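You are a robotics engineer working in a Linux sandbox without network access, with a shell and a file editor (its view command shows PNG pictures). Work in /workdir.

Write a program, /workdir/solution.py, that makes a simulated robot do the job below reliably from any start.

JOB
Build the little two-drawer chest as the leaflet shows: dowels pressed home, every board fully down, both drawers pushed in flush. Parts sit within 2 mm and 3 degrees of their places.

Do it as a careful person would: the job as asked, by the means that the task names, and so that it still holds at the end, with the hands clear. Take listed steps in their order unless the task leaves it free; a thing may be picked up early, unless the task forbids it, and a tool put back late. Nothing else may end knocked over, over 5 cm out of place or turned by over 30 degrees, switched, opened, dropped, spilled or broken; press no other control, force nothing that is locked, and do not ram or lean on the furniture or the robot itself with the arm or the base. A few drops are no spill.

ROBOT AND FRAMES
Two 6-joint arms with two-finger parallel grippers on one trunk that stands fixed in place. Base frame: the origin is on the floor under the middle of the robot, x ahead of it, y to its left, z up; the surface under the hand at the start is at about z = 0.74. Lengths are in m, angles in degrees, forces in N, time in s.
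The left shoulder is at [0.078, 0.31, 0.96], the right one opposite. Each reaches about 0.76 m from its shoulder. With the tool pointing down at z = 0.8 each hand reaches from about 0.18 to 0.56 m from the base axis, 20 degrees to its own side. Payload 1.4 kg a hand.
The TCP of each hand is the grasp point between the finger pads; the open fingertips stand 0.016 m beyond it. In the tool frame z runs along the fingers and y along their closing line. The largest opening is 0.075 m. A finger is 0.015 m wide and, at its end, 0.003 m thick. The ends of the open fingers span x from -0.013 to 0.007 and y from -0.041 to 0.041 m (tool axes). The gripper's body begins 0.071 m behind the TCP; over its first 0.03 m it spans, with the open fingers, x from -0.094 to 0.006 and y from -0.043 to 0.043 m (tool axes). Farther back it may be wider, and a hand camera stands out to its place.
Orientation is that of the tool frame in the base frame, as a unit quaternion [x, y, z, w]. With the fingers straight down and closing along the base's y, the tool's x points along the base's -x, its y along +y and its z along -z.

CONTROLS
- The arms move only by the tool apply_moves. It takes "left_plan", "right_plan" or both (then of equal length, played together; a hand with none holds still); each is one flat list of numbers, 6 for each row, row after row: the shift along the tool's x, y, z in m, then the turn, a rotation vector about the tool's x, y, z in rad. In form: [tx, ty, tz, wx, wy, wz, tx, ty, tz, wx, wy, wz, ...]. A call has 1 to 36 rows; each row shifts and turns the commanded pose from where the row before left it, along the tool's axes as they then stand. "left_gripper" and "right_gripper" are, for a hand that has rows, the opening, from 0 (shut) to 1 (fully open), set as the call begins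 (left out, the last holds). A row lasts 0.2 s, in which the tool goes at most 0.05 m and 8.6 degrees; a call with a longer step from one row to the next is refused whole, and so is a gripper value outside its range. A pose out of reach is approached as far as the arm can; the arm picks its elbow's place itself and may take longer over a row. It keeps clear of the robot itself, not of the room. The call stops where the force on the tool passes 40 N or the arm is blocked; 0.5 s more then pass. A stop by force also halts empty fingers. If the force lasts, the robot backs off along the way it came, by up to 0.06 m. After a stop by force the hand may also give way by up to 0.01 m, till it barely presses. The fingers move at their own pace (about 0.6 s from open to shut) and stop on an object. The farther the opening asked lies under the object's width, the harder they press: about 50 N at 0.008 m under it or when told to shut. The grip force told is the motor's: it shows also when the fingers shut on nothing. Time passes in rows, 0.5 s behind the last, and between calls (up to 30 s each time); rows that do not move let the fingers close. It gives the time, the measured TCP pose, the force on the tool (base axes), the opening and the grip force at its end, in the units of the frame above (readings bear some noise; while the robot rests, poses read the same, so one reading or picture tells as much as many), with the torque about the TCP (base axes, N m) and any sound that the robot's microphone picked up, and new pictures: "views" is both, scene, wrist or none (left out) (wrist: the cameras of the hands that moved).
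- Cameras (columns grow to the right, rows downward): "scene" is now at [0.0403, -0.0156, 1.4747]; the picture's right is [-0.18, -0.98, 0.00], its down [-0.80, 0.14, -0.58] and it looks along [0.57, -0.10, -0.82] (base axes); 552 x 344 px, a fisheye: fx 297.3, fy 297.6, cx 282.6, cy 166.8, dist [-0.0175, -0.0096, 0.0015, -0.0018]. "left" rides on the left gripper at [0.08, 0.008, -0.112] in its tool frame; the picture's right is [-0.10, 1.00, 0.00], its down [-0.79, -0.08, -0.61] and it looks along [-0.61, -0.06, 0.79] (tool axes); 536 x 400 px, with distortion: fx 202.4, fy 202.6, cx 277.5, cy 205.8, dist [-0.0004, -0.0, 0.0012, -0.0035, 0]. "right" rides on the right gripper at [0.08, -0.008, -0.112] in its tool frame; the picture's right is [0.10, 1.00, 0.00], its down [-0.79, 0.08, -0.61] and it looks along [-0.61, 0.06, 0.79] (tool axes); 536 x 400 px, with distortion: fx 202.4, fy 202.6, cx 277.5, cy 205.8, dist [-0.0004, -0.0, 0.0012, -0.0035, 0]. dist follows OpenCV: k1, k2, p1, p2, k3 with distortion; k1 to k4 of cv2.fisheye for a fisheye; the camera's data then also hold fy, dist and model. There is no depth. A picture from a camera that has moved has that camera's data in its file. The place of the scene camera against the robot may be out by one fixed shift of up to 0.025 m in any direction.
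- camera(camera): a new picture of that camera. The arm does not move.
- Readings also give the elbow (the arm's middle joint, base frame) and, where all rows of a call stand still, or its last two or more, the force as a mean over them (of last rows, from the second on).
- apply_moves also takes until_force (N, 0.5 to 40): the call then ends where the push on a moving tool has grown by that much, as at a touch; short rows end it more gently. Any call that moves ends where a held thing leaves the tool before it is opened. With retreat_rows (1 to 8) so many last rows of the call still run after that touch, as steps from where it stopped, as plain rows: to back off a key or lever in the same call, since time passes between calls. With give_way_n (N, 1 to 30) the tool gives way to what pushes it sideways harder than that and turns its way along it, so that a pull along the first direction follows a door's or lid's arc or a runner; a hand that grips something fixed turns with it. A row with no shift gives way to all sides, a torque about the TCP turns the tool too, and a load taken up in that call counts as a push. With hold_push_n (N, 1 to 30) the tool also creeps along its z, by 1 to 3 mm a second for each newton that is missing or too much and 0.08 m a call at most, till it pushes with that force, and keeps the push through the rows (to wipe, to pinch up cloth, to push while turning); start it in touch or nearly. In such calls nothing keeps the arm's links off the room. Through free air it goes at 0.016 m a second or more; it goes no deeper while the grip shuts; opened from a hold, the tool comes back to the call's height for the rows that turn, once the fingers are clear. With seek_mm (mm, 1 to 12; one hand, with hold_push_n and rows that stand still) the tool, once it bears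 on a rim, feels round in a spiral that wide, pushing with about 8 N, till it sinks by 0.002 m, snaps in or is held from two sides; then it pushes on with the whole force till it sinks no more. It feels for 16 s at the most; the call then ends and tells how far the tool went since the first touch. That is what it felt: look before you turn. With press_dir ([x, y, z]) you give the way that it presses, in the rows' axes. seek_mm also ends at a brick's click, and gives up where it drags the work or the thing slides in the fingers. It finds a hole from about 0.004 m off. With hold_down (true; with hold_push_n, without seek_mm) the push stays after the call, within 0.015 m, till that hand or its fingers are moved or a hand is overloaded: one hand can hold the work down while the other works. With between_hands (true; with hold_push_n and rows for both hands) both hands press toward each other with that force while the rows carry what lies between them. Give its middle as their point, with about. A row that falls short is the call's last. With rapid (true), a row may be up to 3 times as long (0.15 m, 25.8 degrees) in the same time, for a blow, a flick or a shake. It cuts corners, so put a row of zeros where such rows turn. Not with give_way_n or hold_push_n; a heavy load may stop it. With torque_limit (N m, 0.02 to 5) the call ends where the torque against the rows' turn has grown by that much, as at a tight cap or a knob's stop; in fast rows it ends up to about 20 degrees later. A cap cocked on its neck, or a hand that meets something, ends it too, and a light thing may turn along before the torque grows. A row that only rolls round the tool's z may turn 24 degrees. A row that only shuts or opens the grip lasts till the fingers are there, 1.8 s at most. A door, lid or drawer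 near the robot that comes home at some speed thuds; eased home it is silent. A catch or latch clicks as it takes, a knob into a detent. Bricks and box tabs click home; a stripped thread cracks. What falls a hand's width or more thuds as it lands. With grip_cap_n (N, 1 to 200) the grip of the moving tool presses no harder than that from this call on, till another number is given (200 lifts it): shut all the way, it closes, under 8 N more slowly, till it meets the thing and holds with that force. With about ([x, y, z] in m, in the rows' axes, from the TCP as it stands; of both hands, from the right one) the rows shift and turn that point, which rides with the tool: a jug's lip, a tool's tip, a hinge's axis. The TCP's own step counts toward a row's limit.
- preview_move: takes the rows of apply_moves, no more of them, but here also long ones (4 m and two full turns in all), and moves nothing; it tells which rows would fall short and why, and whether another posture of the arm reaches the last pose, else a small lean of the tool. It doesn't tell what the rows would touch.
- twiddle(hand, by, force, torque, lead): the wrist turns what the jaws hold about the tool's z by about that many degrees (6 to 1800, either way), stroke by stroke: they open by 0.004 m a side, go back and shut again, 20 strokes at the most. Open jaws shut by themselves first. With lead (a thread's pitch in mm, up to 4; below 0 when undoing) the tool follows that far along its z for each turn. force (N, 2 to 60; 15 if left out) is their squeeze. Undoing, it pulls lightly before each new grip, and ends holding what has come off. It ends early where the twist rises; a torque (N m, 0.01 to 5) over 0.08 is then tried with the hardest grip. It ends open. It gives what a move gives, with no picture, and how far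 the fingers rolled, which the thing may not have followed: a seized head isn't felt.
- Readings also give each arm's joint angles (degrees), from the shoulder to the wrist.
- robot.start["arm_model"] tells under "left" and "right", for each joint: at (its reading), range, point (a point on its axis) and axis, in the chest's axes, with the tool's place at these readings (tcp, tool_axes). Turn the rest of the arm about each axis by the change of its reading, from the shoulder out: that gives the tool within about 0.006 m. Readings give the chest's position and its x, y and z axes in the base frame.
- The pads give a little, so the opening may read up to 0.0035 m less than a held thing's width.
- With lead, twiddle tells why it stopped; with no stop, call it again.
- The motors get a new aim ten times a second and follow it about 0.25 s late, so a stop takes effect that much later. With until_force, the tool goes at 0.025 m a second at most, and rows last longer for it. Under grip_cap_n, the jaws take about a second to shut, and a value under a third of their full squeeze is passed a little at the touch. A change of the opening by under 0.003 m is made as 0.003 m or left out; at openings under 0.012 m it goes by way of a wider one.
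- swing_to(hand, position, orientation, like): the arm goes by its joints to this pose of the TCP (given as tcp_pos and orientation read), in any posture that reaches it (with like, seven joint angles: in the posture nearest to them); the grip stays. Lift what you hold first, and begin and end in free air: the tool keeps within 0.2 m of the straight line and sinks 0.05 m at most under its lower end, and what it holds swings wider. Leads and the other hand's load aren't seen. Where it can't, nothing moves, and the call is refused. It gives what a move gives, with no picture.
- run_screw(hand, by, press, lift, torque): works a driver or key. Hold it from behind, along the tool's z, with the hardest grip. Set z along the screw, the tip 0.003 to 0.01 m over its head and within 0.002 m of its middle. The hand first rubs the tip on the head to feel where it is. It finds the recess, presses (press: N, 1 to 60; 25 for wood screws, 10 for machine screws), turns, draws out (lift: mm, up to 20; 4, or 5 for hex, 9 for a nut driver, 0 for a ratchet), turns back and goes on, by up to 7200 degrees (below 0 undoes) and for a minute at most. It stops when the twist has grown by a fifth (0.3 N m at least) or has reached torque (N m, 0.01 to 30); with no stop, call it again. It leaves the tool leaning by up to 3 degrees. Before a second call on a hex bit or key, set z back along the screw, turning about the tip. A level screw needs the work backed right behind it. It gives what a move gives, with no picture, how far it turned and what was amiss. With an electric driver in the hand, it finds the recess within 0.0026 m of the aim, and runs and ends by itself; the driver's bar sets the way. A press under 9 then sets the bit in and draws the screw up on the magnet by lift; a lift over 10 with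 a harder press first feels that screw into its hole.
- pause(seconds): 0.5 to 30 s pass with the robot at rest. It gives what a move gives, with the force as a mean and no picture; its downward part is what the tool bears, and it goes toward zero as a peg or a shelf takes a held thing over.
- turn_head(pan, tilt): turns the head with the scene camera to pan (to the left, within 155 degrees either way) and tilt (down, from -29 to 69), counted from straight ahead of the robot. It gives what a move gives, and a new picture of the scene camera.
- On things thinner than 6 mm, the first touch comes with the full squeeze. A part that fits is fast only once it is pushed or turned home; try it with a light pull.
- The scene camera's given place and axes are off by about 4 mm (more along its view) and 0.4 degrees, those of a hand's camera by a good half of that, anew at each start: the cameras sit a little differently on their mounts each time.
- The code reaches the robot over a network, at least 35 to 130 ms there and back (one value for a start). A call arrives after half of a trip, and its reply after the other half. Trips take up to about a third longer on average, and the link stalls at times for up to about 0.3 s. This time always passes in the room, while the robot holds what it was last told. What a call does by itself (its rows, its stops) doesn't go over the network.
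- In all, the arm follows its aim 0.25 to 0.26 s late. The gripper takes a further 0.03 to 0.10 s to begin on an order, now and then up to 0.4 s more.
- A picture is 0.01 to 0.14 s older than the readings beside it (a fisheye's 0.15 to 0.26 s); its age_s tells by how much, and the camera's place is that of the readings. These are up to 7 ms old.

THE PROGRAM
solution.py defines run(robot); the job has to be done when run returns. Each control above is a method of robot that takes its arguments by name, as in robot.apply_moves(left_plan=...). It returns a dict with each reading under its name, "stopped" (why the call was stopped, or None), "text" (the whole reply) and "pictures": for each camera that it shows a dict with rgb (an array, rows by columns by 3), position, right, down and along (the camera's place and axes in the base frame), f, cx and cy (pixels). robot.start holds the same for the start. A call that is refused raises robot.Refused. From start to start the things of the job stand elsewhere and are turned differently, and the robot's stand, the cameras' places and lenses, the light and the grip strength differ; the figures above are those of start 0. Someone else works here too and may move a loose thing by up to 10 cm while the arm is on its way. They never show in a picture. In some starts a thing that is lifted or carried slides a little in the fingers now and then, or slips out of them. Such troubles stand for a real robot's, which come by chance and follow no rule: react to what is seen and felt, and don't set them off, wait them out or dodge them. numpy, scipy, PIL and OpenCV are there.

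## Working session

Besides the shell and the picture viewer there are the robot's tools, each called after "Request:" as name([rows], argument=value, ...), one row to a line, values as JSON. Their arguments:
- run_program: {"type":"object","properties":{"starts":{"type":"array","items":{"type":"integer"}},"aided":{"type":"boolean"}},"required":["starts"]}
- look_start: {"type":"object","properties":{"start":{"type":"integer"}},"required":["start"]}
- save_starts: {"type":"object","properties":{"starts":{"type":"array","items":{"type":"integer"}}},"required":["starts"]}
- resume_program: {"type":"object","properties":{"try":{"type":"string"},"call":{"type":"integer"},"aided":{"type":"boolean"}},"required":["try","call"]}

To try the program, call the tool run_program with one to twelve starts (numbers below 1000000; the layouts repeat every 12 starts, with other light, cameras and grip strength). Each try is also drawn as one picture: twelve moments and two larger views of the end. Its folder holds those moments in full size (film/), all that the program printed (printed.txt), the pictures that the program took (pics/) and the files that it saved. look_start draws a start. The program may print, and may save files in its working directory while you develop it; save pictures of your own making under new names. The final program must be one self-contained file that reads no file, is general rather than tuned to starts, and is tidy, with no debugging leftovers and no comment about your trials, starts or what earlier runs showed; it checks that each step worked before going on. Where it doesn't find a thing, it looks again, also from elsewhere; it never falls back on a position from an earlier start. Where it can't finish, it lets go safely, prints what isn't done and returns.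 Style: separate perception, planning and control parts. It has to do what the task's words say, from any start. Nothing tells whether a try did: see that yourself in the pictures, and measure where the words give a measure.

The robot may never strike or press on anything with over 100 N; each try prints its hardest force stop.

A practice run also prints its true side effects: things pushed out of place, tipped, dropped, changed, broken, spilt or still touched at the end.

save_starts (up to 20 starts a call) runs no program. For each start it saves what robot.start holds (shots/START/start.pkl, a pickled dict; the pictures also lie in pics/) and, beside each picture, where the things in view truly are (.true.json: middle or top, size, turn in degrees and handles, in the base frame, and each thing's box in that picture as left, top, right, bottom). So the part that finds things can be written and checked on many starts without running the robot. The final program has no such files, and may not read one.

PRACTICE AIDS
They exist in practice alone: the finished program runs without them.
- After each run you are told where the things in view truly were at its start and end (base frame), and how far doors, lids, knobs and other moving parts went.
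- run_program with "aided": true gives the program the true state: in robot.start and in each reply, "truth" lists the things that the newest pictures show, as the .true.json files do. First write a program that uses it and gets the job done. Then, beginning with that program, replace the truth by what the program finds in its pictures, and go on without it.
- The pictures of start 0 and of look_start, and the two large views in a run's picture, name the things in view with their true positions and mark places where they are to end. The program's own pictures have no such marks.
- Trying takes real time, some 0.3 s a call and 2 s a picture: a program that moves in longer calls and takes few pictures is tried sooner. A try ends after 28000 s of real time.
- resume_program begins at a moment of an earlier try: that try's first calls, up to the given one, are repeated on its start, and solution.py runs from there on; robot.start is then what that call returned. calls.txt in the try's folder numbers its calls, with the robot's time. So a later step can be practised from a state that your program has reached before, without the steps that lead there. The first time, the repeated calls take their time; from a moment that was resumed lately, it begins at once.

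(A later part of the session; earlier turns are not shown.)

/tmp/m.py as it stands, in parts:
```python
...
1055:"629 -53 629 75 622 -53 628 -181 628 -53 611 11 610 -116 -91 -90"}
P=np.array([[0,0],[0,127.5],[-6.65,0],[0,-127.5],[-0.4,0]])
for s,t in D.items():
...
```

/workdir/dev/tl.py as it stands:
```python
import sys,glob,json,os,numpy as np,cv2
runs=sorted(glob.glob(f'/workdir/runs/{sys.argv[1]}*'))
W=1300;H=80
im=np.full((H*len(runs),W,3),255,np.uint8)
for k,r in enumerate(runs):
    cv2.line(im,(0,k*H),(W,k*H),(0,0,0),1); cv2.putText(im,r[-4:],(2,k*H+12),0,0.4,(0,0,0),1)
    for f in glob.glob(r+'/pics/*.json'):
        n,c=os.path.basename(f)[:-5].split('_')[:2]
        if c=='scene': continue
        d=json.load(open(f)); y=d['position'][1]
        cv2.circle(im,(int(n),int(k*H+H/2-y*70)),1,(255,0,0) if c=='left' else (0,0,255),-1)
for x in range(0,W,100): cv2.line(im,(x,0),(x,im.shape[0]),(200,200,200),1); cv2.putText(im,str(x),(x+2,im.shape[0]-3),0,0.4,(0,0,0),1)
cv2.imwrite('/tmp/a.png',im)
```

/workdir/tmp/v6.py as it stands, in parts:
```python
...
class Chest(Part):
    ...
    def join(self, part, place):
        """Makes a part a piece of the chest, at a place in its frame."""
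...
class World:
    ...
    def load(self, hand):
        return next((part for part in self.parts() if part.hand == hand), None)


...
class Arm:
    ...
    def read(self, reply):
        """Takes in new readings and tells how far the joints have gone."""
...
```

Request:
run_program(starts=[1056,1057,1058,1059,1060,1061,1062,1063,1064,1065,1066,1067])

```text
start 1056: the program ran to its end; ended at 1972 s after 989 calls; force stops 0; side effects: none; picture: runs/061_start1056/film.png
truly, at the start (base frame, m): chest plinth middle [0.62, 0.015, 0.757], turned -90.0 degrees; chest side middle [0.535, 0.294, 0.791], turned -90.0 degrees; chest partition middle [0.528, 0.2, 0.791], turned -90.0 degrees; chest side middle [0.535, 0.247, 0.791], turned -90.0 degrees; hardboard back middle [0.535, 0.337, 0.786], turned 0.0 degrees; chest top middle [0.435, 0.015, 0.794], turned -90.0 degrees; trinket drawer middle [0.451, -0.265, 0.785], turned -90.0 degrees; trinket drawer middle [0.623, -0.265, 0.785], turned -90.0 degrees; fluted dowel middle [0.51, -0.143, 0.753], turned 88.0 degrees; fluted dowel middle [0.46, -0.189, 0.753], turned 73.0 degrees; fluted dowel middle [0.709, -0.187, 0.753], turned 15.0 degrees; fluted dowel middle [0.67, -0.186, 0.753], turned -4.0 degrees; fluted dowel middle [0.737, -0.126, 0.744], turned 5.0 degrees; fluted dowel middle [0.534, -0.136, 0.753], turned 57.0 degrees; blue work board middle [0.535, 0.015, 0.757], turned -90.0 degrees; purple t-shirt middle [0.579, 0.557, 0.773], its own corners (two of the hem, then the upper outer ends) [[0.601, 0.501, 0.741], [0.554, 0.551, 0.741], [0.59, 0.663, 0.744], [0.615, 0.585, 0.741]], the middle of its top edge [0.609, 0.57, 0.802], 18% lying open
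truly, at the end (base frame, m): chest plinth middle [0.619, 0.016, 0.757], turned -90.0 degrees; chest side middle [0.618, 0.144, 0.808], turned -90.0 degrees; chest partition middle [0.612, 0.016, 0.808], turned -90.0 degrees; chest side middle [0.619, -0.112, 0.808], turned -90.0 degrees; chest top middle [0.618, 0.016, 0.861], turned -90.0 degrees; trinket drawer middle [0.601, 0.08, 0.802], turned -90.0 degrees; trinket drawer middle [0.601, -0.048, 0.802], turned -90.0 degrees; folded teal t-shirt middle [0.56, -0.483, 0.771], turned -89.0 degrees; purple t-shirt middle [0.579, 0.557, 0.773], its own corners (two of the hem, then the upper outer ends) [[0.601, 0.501, 0.741], [0.554, 0.551, 0.741], [0.59, 0.663, 0.744], [0.615, 0.585, 0.741]], the middle of its top edge [0.609, 0.57, 0.802], 18% lying open; folded teal t-shirt middle [0.568, -0.478, 0.75], turned -91.0 degrees

start 1057: the program ran to its end; ended at 2324 s after 1170 calls; force stops 0; side effects: none; picture: runs/061_start1057/film.png
truly, at the start (base frame, m): chest plinth middle [0.585, 0.1, 0.757], turned -90.0 degrees; chest side middle [0.5, 0.379, 0.791], turned -90.0 degrees; chest partition middle [0.494, 0.285, 0.791], turned -90.0 degrees; chest side middle [0.5, 0.332, 0.791], turned -90.0 degrees; hardboard back middle [0.5, 0.422, 0.786], turned 0.0 degrees; chest top middle [0.4, 0.1, 0.794], turned -90.0 degrees; trinket drawer middle [0.415, -0.18, 0.785], turned -90.0 degrees; trinket drawer middle [0.56, -0.184, 0.785], turned 174.0 degrees; fluted dowel middle [0.445, -0.107, 0.753], turned 38.0 degrees; fluted dowel middle [0.377, -0.053, 0.753], turned 71.0 degrees; fluted dowel middle [0.698, 0.02, 0.744], turned 135.0 degrees; fluted dowel middle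 [0.385, -0.107, 0.753], turned -83.0 degrees; folded teal t-shirt middle [0.51, -0.433, 0.771], turned -89.0 degrees; folded teal t-shirt middle [0.518, -0.428, 0.75], turned -91.0 degrees; blue work board middle [0.5, 0.1, 0.757], turned -90.0 degrees
truly, at the end (base frame, m): chest plinth middle [0.581, 0.099, 0.757], turned -90.0 degrees; chest side middle [0.582, 0.227, 0.808], turned -91.0 degrees; chest partition middle [0.574, 0.1, 0.808], turned -91.0 degrees; chest side middle [0.58, -0.029, 0.808], turned -91.0 degrees; chest top middle [0.581, 0.099, 0.861], turned -90.0 degrees; trinket drawer middle [0.562, 0.164, 0.802], turned -92.0 degrees; trinket drawer middle [0.563, 0.036, 0.802], turned -90.0 degrees; folded teal t-shirt middle [0.51, -0.433, 0.771], turned -89.0 degrees; purple t-shirt middle [0.529, 0.607, 0.773], its own corners (two of the hem, then the upper outer ends) [[0.551, 0.551, 0.741], [0.504, 0.601, 0.741], [0.54, 0.713, 0.744], [0.565, 0.635, 0.741]], the middle of its top edge [0.559, 0.62, 0.802], 18% lying open; folded teal t-shirt middle [0.518, -0.428, 0.75], turned -91.0 degrees
Trying again: the right fingers have missed their hold

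start 1058: the program ran to its end; ended at 2807 s after 1340 calls; force stops 0; side effects: none; picture: runs/061_start1058/film.png
truly, at the start (base frame, m): chest plinth middle [0.585, 0.2, 0.757], turned -90.0 degrees; chest side middle [0.5, 0.479, 0.791], turned -90.0 degrees; chest partition middle [0.493, 0.385, 0.791], turned -90.0 degrees; chest side middle [0.5, 0.432, 0.791], turned -90.0 degrees; hardboard back middle [0.5, 0.522, 0.786], turned 0.0 degrees; chest top middle [0.4, 0.2, 0.794], turned -90.0 degrees; trinket drawer middle [0.394, -0.1, 0.785], turned -7.0 degrees; trinket drawer middle [0.587, -0.08, 0.785], turned -90.0 degrees; fluted dowel middle [0.48, 0.022, 0.767], turned -76.0 degrees; fluted dowel middle [0.437, -0.002, 0.753], turned 68.0 degrees; fluted dowel middle [0.58, 0.053, 0.753], turned 52.0 degrees; blue work board middle [0.5, 0.2, 0.757], turned -90.0 degrees; folded teal t-shirt middle [0.51, -0.333, 0.771], turned -89.0 degrees; folded teal t-shirt middle [0.518, -0.328, 0.75], turned -91.0 degrees
truly, at the end (base frame, m): chest plinth middle [0.581, 0.202, 0.757], turned -89.0 degrees; chest side middle [0.579, 0.33, 0.808], turned -90.0 degrees; chest partition middle [0.575, 0.202, 0.808], turned -89.0 degrees; chest side middle [0.583, 0.074, 0.808], turned -89.0 degrees; chest top middle [0.581, 0.202, 0.861], turned -89.0 degrees; trinket drawer middle [0.563, 0.266, 0.802], turned -90.0 degrees; trinket drawer middle [0.562, 0.138, 0.802], turned -88.0 degrees; purple t-shirt middle [0.529, 0.707, 0.773], its own corners (two of the hem, then the upper outer ends) [[0.551, 0.651, 0.741], [0.504, 0.701, 0.741], [0.54, 0.813, 0.744], [0.565, 0.735, 0.741]], the middle of its top edge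 [0.559, 0.72, 0.802], 18% lying open; folded teal t-shirt middle [0.51, -0.333, 0.771], turned -89.0 degrees; folded teal t-shirt middle [0.518, -0.328, 0.75], turned -91.0 degrees; blue work board middle [0.495, 0.199, 0.757], turned -90.0 degrees
Trying again: the left fingers have missed their hold
Trying again: no loose dowel can be taken
Trying again: no dowel can be taken from under the top
Trying again: no loose dowel can be taken
Trying again: no loose dowel can be taken
Trying again: no dowel can be taken from under the top
Trying again: no loose dowel can be taken
Trying again: no loose dowel can be taken
Trying again: no dowel can be taken from under the top
Trying again: no loose dowel can be taken
Trying again: no loose dowel can be taken
Trying again: no dowel can be taken from under the top

start 1059: the program ran to its end; ended at 1747 s after 917 calls; force stops 0; side effects: none; picture: runs/061_start1059/film.png
truly, at the start (base frame, m): chest plinth middle [0.6, 0.04, 0.757], turned -90.0 degrees; chest side middle [0.516, 0.32, 0.791], turned -90.0 degrees; chest partition middle [0.509, 0.226, 0.791], turned -90.0 degrees; chest side middle [0.516, 0.273, 0.791], turned -90.0 degrees; hardboard back middle [0.516, 0.363, 0.786], turned 0.0 degrees; chest top middle [0.415, 0.041, 0.794], turned -90.0 degrees; trinket drawer middle [0.447, -0.275, 0.785], turned -92.0 degrees; trinket drawer middle [0.601, -0.24, 0.785], turned -90.0 degrees; fluted dowel middle [0.508, -0.168, 0.753], turned -148.0 degrees; fluted dowel middle [0.691, -0.105, 0.753], turned 167.0 degrees; fluted dowel middle [0.457, -0.179, 0.753], turned -43.0 degrees; fluted dowel middle [0.396, -0.113, 0.753], turned 98.0 degrees; folded teal t-shirt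 middle [0.51, -0.483, 0.771], turned -89.0 degrees; folded teal t-shirt middle [0.518, -0.478, 0.75], turned -91.0 degrees; purple t-shirt middle [0.529, 0.557, 0.773], its own corners (two of the hem, then the upper outer ends) [[0.551, 0.501, 0.741], [0.504, 0.551, 0.741], [0.54, 0.663, 0.744], [0.565, 0.585, 0.741]], the middle of its top edge [0.559, 0.57, 0.802], 18% lying open
truly, at the end (base frame, m): chest plinth middle [0.601, 0.04, 0.757], turned -90.0 degrees; chest side middle [0.601, 0.168, 0.808], turned -90.0 degrees; chest partition middle [0.594, 0.04, 0.808], turned -90.0 degrees; chest side middle [0.601, -0.088, 0.808], turned -90.0 degrees; chest top middle [0.6, 0.04, 0.861], turned -90.0 degrees; trinket drawer middle [0.583, -0.024, 0.802], turned -90.0 degrees; trinket drawer middle [0.584, 0.104, 0.802], turned -91.0 degrees; folded teal t-shirt middle [0.51, -0.483, 0.771], turned -89.0 degrees; purple t-shirt middle [0.529, 0.557, 0.773], its own corners (two of the hem, then the upper outer ends) [[0.551, 0.501, 0.741], [0.504, 0.551, 0.741], [0.54, 0.663, 0.744], [0.565, 0.585, 0.741]], the middle of its top edge [0.559, 0.57, 0.802], 18% lying open; folded teal t-shirt middle [0.518, -0.478, 0.75], turned -91.0 degrees
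Trying again: stopped in row 9 (left hand): the held thing left the tool

start 1060: the program ran to its end; ended at 2008 s after 997 calls; force stops 0; side effects: none; picture: runs/061_start1060/film.png
truly, at the start (base frame, m): chest plinth middle [0.584, 0.198, 0.757], turned -89.0 degrees; chest side middle [0.493, 0.475, 0.791], turned -89.0 degrees; chest partition middle [0.488, 0.381, 0.791], turned -89.0 degrees; chest side middle [0.494, 0.428, 0.791], turned -89.0 degrees; hardboard back middle [0.492, 0.518, 0.786], turned 1.0 degrees; chest top middle [0.399, 0.193, 0.794], turned -89.0 degrees; trinket drawer middle [0.377, -0.116, 0.785], turned -76.0 degrees; trinket drawer middle [0.542, -0.086, 0.785], turned 17.0 degrees; fluted dowel middle [0.437, -0.013, 0.753], turned 87.0 degrees; fluted dowel middle [0.398, -0.015, 0.753], turned -171.0 degrees; fluted dowel middle [0.474, 0.041, 0.753], turned 84.0 degrees; fluted dowel middle [0.702, 0.056, 0.744], turned -166.0 degrees; blue work board middle [0.499, 0.196, 0.757], turned -89.0 degrees; folded teal t-shirt middle [0.51, -0.333, 0.771], turned -89.0 degrees; folded teal t-shirt middle [0.518, -0.328, 0.75], turned -91.0 degrees
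truly, at the end (base frame, m): chest plinth middle [0.577, 0.198, 0.757], turned -88.0 degrees; chest side middle [0.573, 0.326, 0.808], turned -88.0 degrees; chest partition middle [0.571, 0.198, 0.808], turned -88.0 degrees; chest side middle [0.582, 0.071, 0.808], turned -88.0 degrees; chest top middle [0.577, 0.198, 0.861], turned -88.0 degrees; trinket drawer middle [0.562, 0.134, 0.802], turned -88.0 degrees; trinket drawer middle [0.557, 0.262, 0.802], turned -88.0 degrees; purple t-shirt middle [0.529, 0.707, 0.773], its own corners (two of the hem, then the upper outer ends) [[0.551, 0.651, 0.741], [0.504, 0.701, 0.741], [0.54, 0.813, 0.744], [0.565, 0.735, 0.741]], the middle of its top edge [0.559, 0.72, 0.802], 18% lying open; folded teal t-shirt middle [0.51, -0.333, 0.771], turned -89.0 degrees; folded teal t-shirt middle [0.518, -0.328, 0.75], turned -91.0 degrees; blue work board middle [0.491, 0.196, 0.757], turned -88.0 degrees
Trying again: right hand out of reach, approached as far as the arm can

start 1061: the program ran to its end; ended at 2217 s after 1113 calls; force stops 0; side effects: none; picture: runs/061_start1061/film.png
truly, at the start (base frame, m): chest plinth middle [0.597, 0.155, 0.757], turned -91.0 degrees; chest side middle [0.518, 0.436, 0.791], turned -91.0 degrees; chest partition middle [0.51, 0.342, 0.791], turned -91.0 degrees; chest side middle [0.517, 0.389, 0.791], turned -91.0 degrees; hardboard back middle [0.519, 0.479, 0.786], turned -1.0 degrees; chest top middle [0.412, 0.159, 0.794], turned -91.0 degrees; trinket drawer middle [0.421, -0.121, 0.785], turned -91.0 degrees; trinket drawer middle [0.613, -0.173, 0.785], turned -96.0 degrees; fluted dowel middle [0.408, -0.019, 0.767], turned -91.0 degrees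; fluted dowel middle [0.487, -0.048, 0.753], turned 76.0 degrees; fluted dowel middle [0.585, -0.045, 0.753], turned 76.0 degrees; fluted dowel middle [0.497, 0.025, 0.753], turned 10.0 degrees; blue work board middle [0.512, 0.157, 0.757], turned -91.0 degrees; folded teal t-shirt middle [0.51, -0.383, 0.771], turned -89.0 degrees; folded teal t-shirt middle [0.518, -0.378, 0.75], turned -91.0 degrees
truly, at the end (base frame, m): chest plinth middle [0.591, 0.154, 0.757], turned -92.0 degrees; chest side middle [0.595, 0.282, 0.808], turned -91.0 degrees; chest partition middle [0.585, 0.154, 0.808], turned -91.0 degrees; chest side middle [0.588, 0.026, 0.808], turned -91.0 degrees; chest top middle [0.591, 0.154, 0.861], turned -92.0 degrees; trinket drawer middle [0.576, 0.218, 0.802], turned -91.0 degrees; trinket drawer middle [0.571, 0.091, 0.802], turned -91.0 degrees; folded teal t-shirt middle [0.51, -0.383, 0.771], turned -89.0 degrees; purple t-shirt middle [0.529, 0.657, 0.773], its own corners (two of the hem, then the upper outer ends) [[0.551, 0.601, 0.741], [0.504, 0.651, 0.741], [0.54, 0.763, 0.744], [0.565, 0.685, 0.741]], the middle of its top edge [0.559, 0.67, 0.802], 18% lying open; folded teal t-shirt middle [0.518, -0.378, 0.75], turned -91.0 degrees
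Trying again: the left fingers have missed their hold
Trying again: the left fingers have missed their hold
Trying again: the left fingers have missed their hold

start 1062: the program ran to its end; ended at 2113 s after 1124 calls; force stops 0; side effects: none; picture: runs/061_start1062/film.png
truly, at the start (base frame, m): chest plinth middle [0.588, -0.048, 0.757], turned -92.0 degrees; chest side middle [0.512, 0.234, 0.791], turned -92.0 degrees; chest partition middle [0.503, 0.14, 0.791], turned -92.0 degrees; chest side middle [0.511, 0.187, 0.791], turned -92.0 degrees; hardboard back middle [0.514, 0.277, 0.786], turned -2.0 degrees; chest top middle [0.403, -0.041, 0.794], turned -92.0 degrees; trinket drawer middle [0.401, -0.334, 0.785], turned -156.0 degrees; trinket drawer middle [0.58, -0.327, 0.785], turned -92.0 degrees; fluted dowel middle [0.42, -0.194, 0.753], turned 112.0 degrees; fluted dowel middle [0.537, -0.196, 0.753], turned 50.0 degrees; fluted dowel middle [0.682, -0.266, 0.75], turned -33.0 degrees; purple t-shirt middle [0.529, 0.458, 0.773], its own corners (two of the hem, then the upper outer ends) [[0.551, 0.401, 0.741], [0.504, 0.451, 0.741], [0.539, 0.563, 0.744], [0.565, 0.486, 0.741]], the middle of its top edge [0.559, 0.47, 0.802], 18% lying open; blue work board middle [0.503, -0.045, 0.757], turned -92.0 degrees; folded teal t-shirt middle [0.51, -0.583, 0.771], turned -89.0 degrees; folded teal t-shirt middle [0.519, -0.578, 0.75], turned -91.0 degrees
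truly, at the end (base frame, m): chest plinth middle [0.59, -0.036, 0.757], turned -91.0 degrees; chest side middle [0.592, 0.092, 0.808], turned -91.0 degrees; chest partition middle [0.584, -0.036, 0.808], turned -91.0 degrees; chest side middle [0.589, -0.164, 0.808], turned -91.0 degrees; chest top middle [0.59, -0.036, 0.861], turned -91.0 degrees; trinket drawer middle [0.574, 0.029, 0.802], turned -91.0 degrees; trinket drawer middle [0.572, -0.099, 0.802], turned -90.0 degrees; folded teal t-shirt middle [0.51, -0.583, 0.771], turned -89.0 degrees; purple t-shirt middle [0.529, 0.458, 0.773], its own corners (two of the hem, then the upper outer ends) [[0.551, 0.401, 0.741], [0.504, 0.451, 0.741], [0.539, 0.563, 0.744], [0.565, 0.486, 0.741]], the middle of its top edge [0.559, 0.47, 0.802], 18% lying open; folded teal t-shirt middle [0.519, -0.578, 0.75], turned -91.0 degrees
Trying again: no loose dowel can be taken
Trying again: the back is not fully down

start 1063: the program ran to its end; ended at 1826 s after 959 calls; force stops 0; side effects: none; picture: runs/061_start1063/film.png
truly, at the start (base frame, m): chest plinth middle [0.571, 0.168, 0.757], turned -89.0 degrees; chest side middle [0.482, 0.446, 0.791], turned -89.0 degrees; chest partition middle [0.477, 0.352, 0.791], turned -89.0 degrees; chest side middle [0.483, 0.399, 0.791], turned -89.0 degrees; hardboard back middle [0.482, 0.489, 0.786], turned 1.0 degrees; chest top middle [0.386, 0.166, 0.794], turned -89.0 degrees; trinket drawer middle [0.404, -0.114, 0.785], turned -89.0 degrees; trinket drawer middle [0.607, -0.119, 0.785], turned -146.0 degrees; fluted dowel middle [0.395, -0.045, 0.753], turned 62.0 degrees; fluted dowel middle [0.483, 0.054, 0.753], turned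 76.0 degrees; fluted dowel middle [0.678, 0.117, 0.744], turned 14.0 degrees; fluted dowel middle [0.416, -0.034, 0.753], turned 76.0 degrees; blue work board middle [0.486, 0.167, 0.757], turned -89.0 degrees; folded teal t-shirt middle [0.51, -0.383, 0.771], turned -89.0 degrees; folded teal t-shirt middle [0.518, -0.378, 0.75], turned -91.0 degrees
truly, at the end (base frame, m): chest plinth middle [0.57, 0.169, 0.757], turned -89.0 degrees; chest side middle [0.569, 0.297, 0.808], turned -89.0 degrees; chest partition middle [0.563, 0.169, 0.808], turned -90.0 degrees; chest side middle [0.571, 0.042, 0.808], turned -89.0 degrees; chest top middle [0.569, 0.17, 0.861], turned -90.0 degrees; trinket drawer middle [0.553, 0.234, 0.802], turned -89.0 degrees; trinket drawer middle [0.553, 0.105, 0.802], turned -90.0 degrees; folded teal t-shirt middle [0.51, -0.383, 0.771], turned -89.0 degrees; purple t-shirt middle [0.529, 0.658, 0.773], its own corners (two of the hem, then the upper outer ends) [[0.551, 0.601, 0.741], [0.504, 0.651, 0.741], [0.539, 0.763, 0.744], [0.565, 0.686, 0.741]], the middle of its top edge [0.559, 0.67, 0.802], 18% lying open; folded teal t-shirt middle [0.518, -0.378, 0.75], turned -91.0 degrees; blue work board middle [0.485, 0.168, 0.757], turned -89.0 degrees

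start 1064: the program ran to its end; ended at 1860 s after 947 calls; force stops 0; side effects: none; picture: runs/061_start1064/film.png
truly, at the start (base frame, m): chest plinth middle [0.6, -0.012, 0.757], turned -91.0 degrees; chest side middle [0.521, 0.269, 0.791], turned -91.0 degrees; chest partition middle [0.512, 0.175, 0.791], turned -91.0 degrees; chest side middle [0.52, 0.222, 0.791], turned -91.0 degrees; hardboard back middle [0.522, 0.312, 0.786], turned -1.0 degrees; chest top middle [0.415, -0.008, 0.794], turned -91.0 degrees; trinket drawer middle [0.425, -0.288, 0.785], turned -91.0 degrees; trinket drawer middle [0.568, -0.29, 0.785], turned 178.0 degrees; fluted dowel middle [0.429, -0.216, 0.753], turned 95.0 degrees; fluted dowel middle [0.628, -0.167, 0.753], turned 60.0 degrees; fluted dowel middle [0.597, -0.163, 0.753], turned 101.0 degrees; fluted dowel middle [0.651, -0.228, 0.753], turned 146.0 degrees; blue work board middle [0.515, -0.01, 0.757], turned -91.0 degrees; folded teal t-shirt middle [0.51, -0.533, 0.771], turned -89.0 degrees; folded teal t-shirt middle [0.518, -0.528, 0.75], turned -91.0 degrees
truly, at the end (base frame, m): chest plinth middle [0.599, -0.015, 0.757], turned -92.0 degrees; chest side middle [0.603, 0.113, 0.808], turned -92.0 degrees; chest partition middle [0.592, -0.014, 0.808], turned -91.0 degrees; chest side middle [0.595, -0.142, 0.808], turned -92.0 degrees; chest top middle [0.598, -0.015, 0.861], turned -92.0 degrees; trinket drawer middle [0.582, 0.05, 0.802], turned -93.0 degrees; trinket drawer middle [0.577, -0.078, 0.802], turned -90.0 degrees; folded teal t-shirt middle [0.51, -0.533, 0.771], turned -89.0 degrees; purple t-shirt middle [0.529, 0.507, 0.773], its own corners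 (two of the hem, then the upper outer ends) [[0.551, 0.451, 0.741], [0.504, 0.501, 0.741], [0.54, 0.613, 0.744], [0.565, 0.535, 0.741]], the middle of its top edge [0.559, 0.52, 0.802], 18% lying open; folded teal t-shirt middle [0.518, -0.528, 0.75], turned -91.0 degrees
Trying again: the right fingers have missed their hold

start 1065: the program ran to its end; ended at 1952 s after 1010 calls; force stops 0; side effects: none; picture: runs/061_start1065/film.png
truly, at the start (base frame, m): chest plinth middle [0.585, 0.1, 0.757], turned -90.0 degrees; chest side middle [0.5, 0.379, 0.791], turned -90.0 degrees; chest partition middle [0.493, 0.285, 0.791], turned -90.0 degrees; chest side middle [0.5, 0.332, 0.791], turned -90.0 degrees; hardboard back middle [0.5, 0.422, 0.786], turned 0.0 degrees; chest top middle [0.4, 0.1, 0.794], turned -90.0 degrees; trinket drawer middle [0.415, -0.18, 0.785], turned -90.0 degrees; trinket drawer middle [0.582, -0.2, 0.785], turned 78.0 degrees; fluted dowel middle [0.442, -0.048, 0.753], turned -50.0 degrees; fluted dowel middle [0.478, -0.049, 0.753], turned 87.0 degrees; fluted dowel middle [0.585, -0.056, 0.753], turned 99.0 degrees; fluted dowel middle [0.522, -0.103, 0.753], turned 95.0 degrees; blue work board middle [0.5, 0.1, 0.757], turned -90.0 degrees; folded teal t-shirt middle [0.51, -0.433, 0.771], turned -89.0 degrees; folded teal t-shirt middle [0.518, -0.428, 0.75], turned -91.0 degrees
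truly, at the end (base frame, m): chest plinth middle [0.578, 0.099, 0.757], turned -90.0 degrees; chest side middle [0.579, 0.226, 0.808], turned -91.0 degrees; chest partition middle [0.571, 0.098, 0.808], turned -91.0 degrees; chest side middle [0.577, -0.029, 0.808], turned -90.0 degrees; chest top middle [0.577, 0.098, 0.861], turned -90.0 degrees; trinket drawer middle [0.561, 0.163, 0.802], turned -91.0 degrees; trinket drawer middle [0.56, 0.035, 0.802], turned -90.0 degrees; purple t-shirt middle [0.529, 0.608, 0.773], its own corners (two of the hem, then the upper outer ends) [[0.551, 0.551, 0.741], [0.504, 0.601, 0.741], [0.539, 0.713, 0.744], [0.565, 0.636, 0.741]], the middle of its top edge [0.559, 0.62, 0.802], 18% lying open; folded teal t-shirt middle [0.51, -0.433, 0.771], turned -89.0 degrees; folded teal t-shirt middle [0.518, -0.428, 0.75], turned -91.0 degrees

start 1066: the program ran to its end; ended at 1949 s after 1058 calls; force stops 0; side effects: none; picture: runs/061_start1066/film.png
truly, at the start (base frame, m): chest plinth middle [0.585, -0.05, 0.757], turned -90.0 degrees; chest side middle [0.5, 0.229, 0.791], turned -90.0 degrees; chest partition middle [0.493, 0.135, 0.791], turned -90.0 degrees; chest side middle [0.5, 0.182, 0.791], turned -90.0 degrees; hardboard back middle [0.5, 0.272, 0.786], turned 0.0 degrees; chest top middle [0.4, -0.05, 0.794], turned -90.0 degrees; trinket drawer middle [0.397, -0.354, 0.785], turned -157.0 degrees; trinket drawer middle [0.687, -0.346, 0.785], turned -104.0 degrees; fluted dowel middle [0.416, -0.201, 0.753], turned -71.0 degrees; fluted dowel middle [0.44, -0.228, 0.767], turned -90.0 degrees; fluted dowel middle [0.498, -0.277, 0.753], turned -57.0 degrees; fluted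 dowel middle [0.707, -0.133, 0.744], turned -21.0 degrees; blue work board middle [0.5, -0.05, 0.757], turned -90.0 degrees; folded teal t-shirt middle [0.51, -0.583, 0.771], turned -89.0 degrees; folded teal t-shirt middle [0.518, -0.578, 0.75], turned -91.0 degrees
truly, at the end (base frame, m): chest plinth middle [0.583, -0.049, 0.757], turned -90.0 degrees; chest side middle [0.583, 0.079, 0.808], turned -90.0 degrees; chest partition middle [0.577, -0.049, 0.808], turned -90.0 degrees; chest side middle [0.583, -0.177, 0.808], turned -90.0 degrees; chest top middle [0.583, -0.049, 0.861], turned -90.0 degrees; trinket drawer middle [0.565, 0.014, 0.802], turned -90.0 degrees; trinket drawer middle [0.566, -0.113, 0.802], turned -90.0 degrees; folded teal t-shirt middle [0.51, -0.583, 0.771], turned -89.0 degrees; purple t-shirt middle [0.529, 0.457, 0.773], its own corners (two of the hem, then the upper outer ends) [[0.551, 0.401, 0.741], [0.504, 0.451, 0.741], [0.54, 0.563, 0.744], [0.565, 0.485, 0.741]], the middle of its top edge [0.559, 0.47, 0.802], 18% lying open; folded teal t-shirt middle [0.518, -0.578, 0.75], turned -91.0 degrees
Trying again: the right fingers have missed their hold
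Trying again: the right fingers have missed their hold

start 1067: the program ran to its end; ended at 2133 s after 1131 calls; force stops 0; side effects: none; picture: runs/061_start1067/film.png
truly, at the start (base frame, m): chest plinth middle [0.635, -0.05, 0.757], turned -90.0 degrees; chest side middle [0.55, 0.229, 0.791], turned -90.0 degrees; chest partition middle [0.543, 0.135, 0.791], turned -90.0 degrees; chest side middle [0.55, 0.182, 0.791], turned -90.0 degrees; hardboard back middle [0.55, 0.272, 0.786], turned 0.0 degrees; chest top middle [0.45, -0.05, 0.794], turned -90.0 degrees; trinket drawer middle [0.424, -0.352, 0.785], turned -138.0 degrees; trinket drawer middle [0.642, -0.362, 0.785], turned -101.0 degrees; fluted dowel middle [0.552, -0.256, 0.753], turned 55.0 degrees; fluted dowel middle [0.703, -0.229, 0.753], turned -54.0 degrees; fluted dowel middle [0.45, -0.205, 0.753], turned 82.0 degrees; fluted dowel middle [0.743, -0.127, 0.744], turned 2.0 degrees; fluted dowel middle [0.556, -0.204, 0.753], turned 70.0 degrees; purple t-shirt middle [0.579, 0.457, 0.773], its own corners (two of the hem, then the upper outer ends) [[0.601, 0.401, 0.741], [0.554, 0.451, 0.741], [0.59, 0.563, 0.744], [0.615, 0.485, 0.741]], the middle of its top edge [0.609, 0.47, 0.802], 18% lying open; blue work board middle [0.55, -0.05, 0.757], turned -90.0 degrees
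truly, at the end (base frame, m): chest plinth middle [0.634, -0.053, 0.757], turned -91.0 degrees; chest side middle [0.636, 0.075, 0.808], turned -92.0 degrees; chest partition middle [0.627, -0.053, 0.808], turned -91.0 degrees; chest side middle [0.631, -0.181, 0.808], turned -91.0 degrees; chest top middle [0.633, -0.053, 0.861], turned -91.0 degrees; trinket drawer middle [0.616, 0.011, 0.802], turned -93.0 degrees; trinket drawer middle [0.615, -0.117, 0.802], turned -90.0 degrees; folded teal t-shirt middle [0.56, -0.583, 0.771], turned -89.0 degrees; purple t-shirt middle [0.579, 0.457, 0.773], its own corners (two of the hem, then the upper outer ends) [[0.601, 0.401, 0.741], [0.554, 0.451, 0.741], [0.59, 0.563, 0.744], [0.615, 0.485, 0.741]], the middle of its top edge [0.609, 0.47, 0.802], 18% lying open; folded teal t-shirt middle [0.568, -0.578, 0.75], turned -91.0 degrees
```

```bash
cd /workdir && cmp solution.py tmp/v6.py && python3 - <<'E'
s=open('/tmp/m.py').read()
i=s.index('D={'); j=s.index('P=np.array')
new='''D={
1056:"619 16 618 144 612 16 619 -112 618 16 601 80 601 -48 -90 -90",
1057:"581 99 582 227 574 100 580 -29 581 99 562 164 563 36 -92 -90",
1058:"581 202 579 330 575 202 583 74 581 202 563 266 562 138 -90 -88",
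1059:"601 40 601 168 594 40 601 -88 600 40 584 104 583 -24 -91 -90",
1060:"577 198 573 326 571 198 582 71 577 198 557 262 562 134 -88 -88",
1061:"591 154 595 282 585 154 588 26 591 154 576 218 571 91 -91 -91",
1062:"590 -36 592 92 584 -36 589 -164 590 -36 574 29 572 -99 -91 -90",
1063:"570 169 569 297 563 169 571 42 569 170 553 234 553 105 -89 -90",
1064:"599 -15 603 113 592 -14 595 -142 598 -15 582 50 577 -78 -93 -90",
1065:"578 99 579 226 571 98 577 -29 577 98 561 163 560 35 -91 -90",
1066:"583 -49 583 79 577 -49 583 -177 583 -49 565 14 566 -113 -90 -90",
1067:"634 -53 636 75 627 -53 631 -181 633 -53 616 11 615 -117 -93 -90"}
'''
exec(s[:i]+new+s[j:])
E
python3 dev/tl.py 061
```

```text
1056 boards max 0.5 drawers (deep+,side) [[0.8, 0.3], [0.3, -0.2]] turn [-0.2, -0.2]
1057 boards max 0.8 drawers (deep+,side) [[-1.4, 0.9], [0.6, 0.4]] turn [-1.6, 0.4]
1058 boards max 0.5 drawers (deep+,side) [[0.9, 0.5], [-2.1, 0.0]] turn [-0.9, 1.1]
1059 boards max 0.5 drawers (deep+,side) [[1.3, 0.2], [0.3, -0.2]] turn [-1.0, 0.0]
1060 boards max 0.4 drawers (deep+,side) [[0.0, 0.7], [0.5, 0.1]] turn [-0.0, -0.0]
1061 boards max 0.6 drawers (deep+,side) [[1.0, -0.2], [-0.5, 0.3]] turn [0.6, 0.6]
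1062 boards max 0.5 drawers (deep+,side) [[1.0, 1.1], [0.5, 0.6]] turn [-0.3, 0.7]
1063 boards max 0.6 drawers (deep+,side) [[1.8, 1.0], [0.8, -0.5]] turn [0.6, -0.4]
1064 boards max 0.4 drawers (deep+,side) [[-0.7, 0.3], [-1.7, -0.3]] turn [-1.2, 1.8]
1065 boards max 0.6 drawers (deep+,side) [[0.8, 0.7], [0.8, 0.2]] turn [-0.6, 0.4]
1066 boards max 0.5 drawers (deep+,side) [[-0.1, -0.8], [0.9, -0.2]] turn [0.0, 0.0]
1067 boards max 0.5 drawers (deep+,side) [[-0.7, -0.1], [0.8, -0.6]] turn [-1.9, 1.1]
```

View /tmp/a.png

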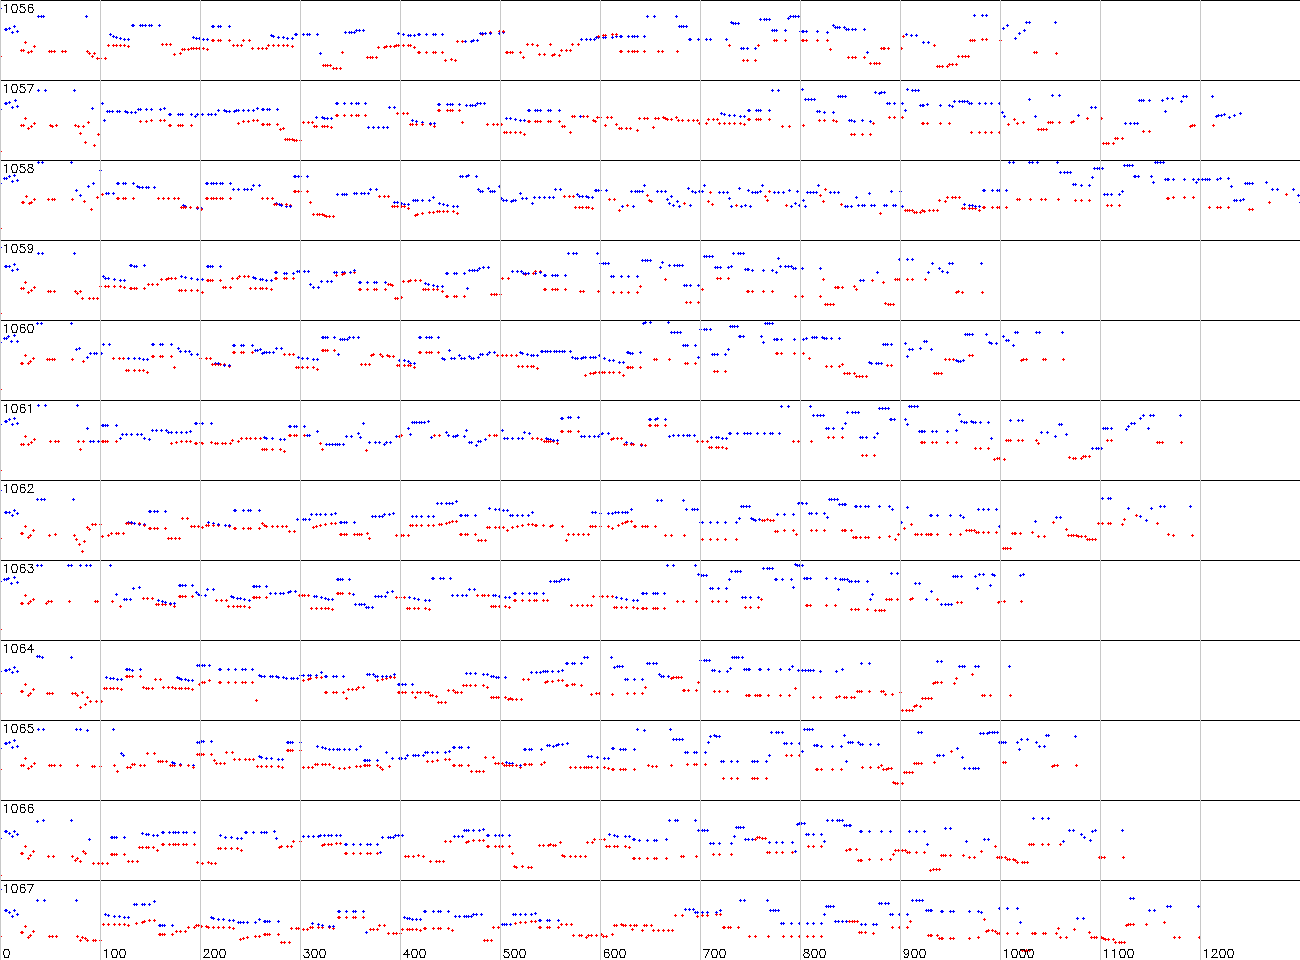

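View /workdir/runs/061_start1058/film.png

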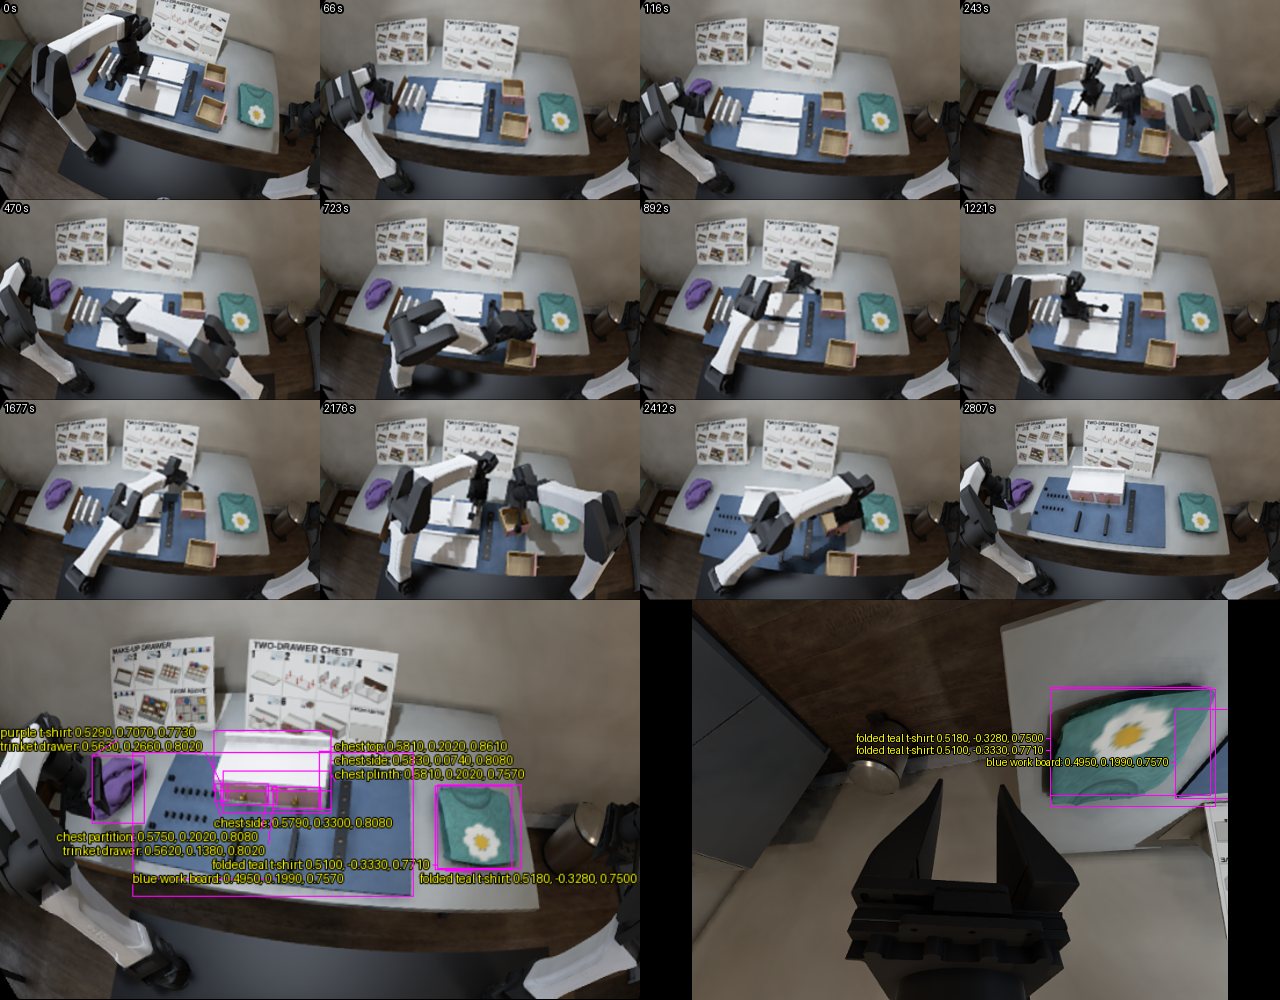

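```bash
cd /workdir && python3 - <<'E'
import glob,os,json
for s,k in ((1058,56),(1064,58),(1063,50),(1057,50)):
    fs=sorted((int(os.path.basename(f).split('_')[0]),os.path.basename(f).split('_')[1][0],f) for f in glob.glob(f'/workdir/runs/061_start{s}/pics/*.json'))
    print(s,' '.join(f"{n}{c}:{json.load(open(f))['position'][1]*100:.0f}" for n,c,f in fs[-k:]))
E
grep -n "def front_touches" -A14 src/g_grips.py
```

```text
1058 1209r:-10 1217l:30 1217r:-10 1220l:30 1220r:-10 1228l:30 1228r:-10 1231l:19 1234l:-0 1236l:-0 1240l:-0 1243l:0 1245l:24 1247l:24 1249l:24 1249r:-13 1252l:24 1252r:-13 1266l:24 1269r:-4 1272l:15 1277l:15 1286r:8 1293l:15 1298l:6 1300l:-3 1304l:-3 1306l:-3 1311l:-2 1314l:30 1316l:31 1320l:31 1322l:48 1325l:48 1327l:48 1330l:48 1333l:19 1335l:19 1337l:19 1337r:-3 1341l:19 1341r:-3 1354l:18 1357l:22 1359l:24 1365l:24 1373l:36 1376l:28 1381l:26 1383l:44 1386l:44 1390r:0 1392r:1 1397r:1 1413l:44 1414r:1
1064 798l:13 802l:13 805l:13 808l:14 810l:13 813l:13 813r:-25 820l:13 820r:-25 836l:13 836r:-25 839r:-24 842l:14 844r:-26 846r:-25 851r:-25 854r:-25 857r:-16 859r:-16 861l:24 861r:-16 869l:24 869r:-16 881r:-16 883r:-16 885r:-21 892r:-21 900r:-18 902r:-44 906r:-44 909r:-44 912r:-44 914r:-38 916r:-37 920r:-37 922r:-26 925r:-26 928r:-26 931r:-26 933r:-6 935r:-4 937l:26 937r:-4 941l:26 941r:-4 954r:-5 956r:2 959l:19 962l:19 964l:19 972r:7 975l:19 978l:19 982r:-22 984r:-22 990r:-22 1009l:19 1010r:-22
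1063 851l:27 851r:-14 855l:27 855r:-14 858l:27 858r:-14 867l:27 867r:-14 870l:0 872l:8 875r:-14 879r:-15 881r:-14 884r:-14 886r:1 889r:0 891l:38 891r:0 897l:38 897r:0 910r:1 912r:2 915l:23 919l:23 926l:0 931l:12 937r:0 941l:-6 945l:-6 948l:-6 951l:-6 953l:34 955l:34 957l:34 957r:-3 961l:33 961r:-3 975l:33 977l:16 979l:36 983l:36 990l:21 992l:36 994l:36 998r:-3 1000r:-2 1004r:-2 1020l:35 1021r:-2 1023l:37
1057 1046r:-14 1048r:-4 1050r:-4 1052l:35 1052r:-4 1059l:35 1059r:-4 1071r:-4 1073r:-2 1078l:7 1087r:2 1091l:18 1095l:18 1101r:2 1103r:-33 1106r:-33 1108r:-33 1113r:-33 1115r:-27 1117r:-26 1122r:-26 1125l:-5 1130l:-5 1134l:-5 1137l:-4 1139l:28 1141l:28 1143l:28 1143r:-16 1149l:28 1149r:-16 1162l:28 1165l:12 1167l:30 1172l:30 1181l:26 1183l:34 1186l:34 1190r:-9 1192r:-8 1194r:-8 1212l:34 1213r:-8 1216l:5 1218l:7 1221l:7 1224l:7 1229l:4 1234l:7 1240l:9
188:def front_touches(point):
189-    """Ways to lay the broad end of the shut fingers across a point of the chest's front."""
190-    turns = [(tool_axes(0, tilt * DEG, roll * DEG), tilt) for tilt in (22, 28, 34, 40, 46) for roll in (-90, 90)]
191-    edges = [TIP_MIDDLE + [0, np.sign(R[0, 1]) * FINGER[0, 2] * MM, 0] for R, _ in turns]
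192-    return Grips(0.0, [(pose(point - R @ edge, R), -abs(tilt - 30) / 20) for (R, tilt), edge in zip(turns, edges)])
193-
194-
195-UPRIGHT_GRIPS = wall_grips((-31, 0, 75), (19, 0, 75), 20, 15)
196-PASSING_GRIPS = wall_grips((-55, 0, 75), (45, 0, 75), 20, 15)
197-# The families of grips for a fallen upright, with the ranges of the opening and of their settings.
198-FALLEN_GRIPS = [(face_grip, [0.02, -1, 0.02, -1.4, -1, -0.7, -0.3, -0.01], [0.045, 1, 0.07, 1.4, 1, 0.7, 0.3, 0.01]),
199-                (pin_grip, [0.014, -1, -3.5, -0.7, 0.006, 0.004], [0.024, 1, 3.5, 2.1, 0.01, 0.007])]
200-BACK_GRIPS = wall_grips((-100, 0, 73), (100, 0, 73), 18, 3, tilts=(-12, 0, 12, 20, 28, 34, 40))
201-TOP_GRIPS = wall_grips((61.5, -60, 40), (61.5, 60, 40), 20, 12)
202-FRONT_GRIPS = wall_grips((4, -25, 73), (4, 25, 73), 18, 8)
```

```bash
cd /workdir; cmp solution.py tmp/v6.py && echo same; cat /tmp/m.py | head -60; ls
```

```text
same
import numpy as np
# plinth, left side, partition, right side, top, drawer, drawer (mm), drawer turns
D={
1032:"619 15 620 143 613 15 619 -113 619 15 602 79 601 -49 -91 -90",
1033:"579 100 579 228 572 100 578 -28 578 100 561 164 561 37 -90 -91",
1034:"587 202 586 330 580 202 588 74 586 202 569 266 570 138 -90 -89",
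1035:"597 42 599 170 591 42 596 -86 597 42 580 106 578 -22 -91 -90",
1036:"581 196 579 324 575 196 583 69 581 196 562 261 563 132 -90 -88",
1037:"593 154 597 282 587 154 590 26 593 154 577 218 574 90 -92 -91",
1038:"589 -46 591 82 582 -46 587 -173 588 -46 571 19 570 -109 -92 -90",
1039:"570 169 568 297 563 169 571 41 569 169 551 232 553 105 -89 -89",
1040:"601 -15 604 113 594 -15 597 -143 600 -15 585 49 581 -78 -92 -91",
1041:"586 98 588 225 580 98 585 -31 586 97 568 162 568 34 -92 -91",
1042:"592 -53 591 75 585 -53 592 -181 591 -53 574 11 575 -117 -89 -89",
1043:"638 -52 639 76 631 -52 637 -180 637 -52 621 12 620 -116 -91 -90",
1044:"616 15 616 143 610 15 615 -113 616 15 599 79 597 -48 -90 -89",
1045:"579 101 580 228 573 101 578 -27 579 101 562 164 561 37 -91 -90",
1046:"588 200 587 327 581 200 589 72 587 200 570 264 570 136 -90 -90",
1047:"601 40 602 167 594 39 600 -88 600 40 583 104 583 -24 -91 -90",
1048:"578 194 577 322 571 194 580 67 578 194 558 257 561 130 -88 -89",
1049:"590 154 593 282 584 155 588 27 590 155 574 218 571 91 -90 -91",
1050:"584 -41 587 87 578 -41 582 -169 584 -41 568 23 564 -105 -91 -90",
1051:"570 168 570 296 564 168 570 41 569 168 552 232 552 104 -90 -90",
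1052:"598 -13 601 115 592 -13 595 -141 598 -13 582 51 577 -76 -91 -93",
1053:"584 100 584 228 578 100 584 -28 583 100 567 164 566 37 -90 -91",
1054:"579 -51 576 77 572 -51 581 -178 578 -50 560 14 560 -115 -89 -87",
1055:"629 -53 629 75 622 -53 628 -181 628 -53 611 11 610 -116 -91 -90"}
P=np.array([[0,0],[0,127.5],[-6.65,0],[0,-127.5],[-0.4,0]])
for s,t in D.items():
    v=np.array(t.split(),float); Q=v[:14].reshape(7,2); a=np.arctan2(-(Q[1,0]-Q[3,0]),Q[1,1]-Q[3,1])
    R=np.array([[np.cos(a),-np.sin(a)],[np.sin(a),np.cos(a)]]); o=(Q[:5]-P@R.T).mean(0); L=(Q-o)@R
    e=L[5:]-[[-18.15,63.75],[-18.15,-63.75]]
    print(s,'boards max',np.abs(L[:5]-P).max().round(1),'drawers (deep+,side)',e.round(1).tolist(),'turn',(v[14:]+90-np.degrees(a)).round(1).tolist())
__pycache__
dev
log.txt
pics
runs
shots
solution.py
src
start0
tmp
```

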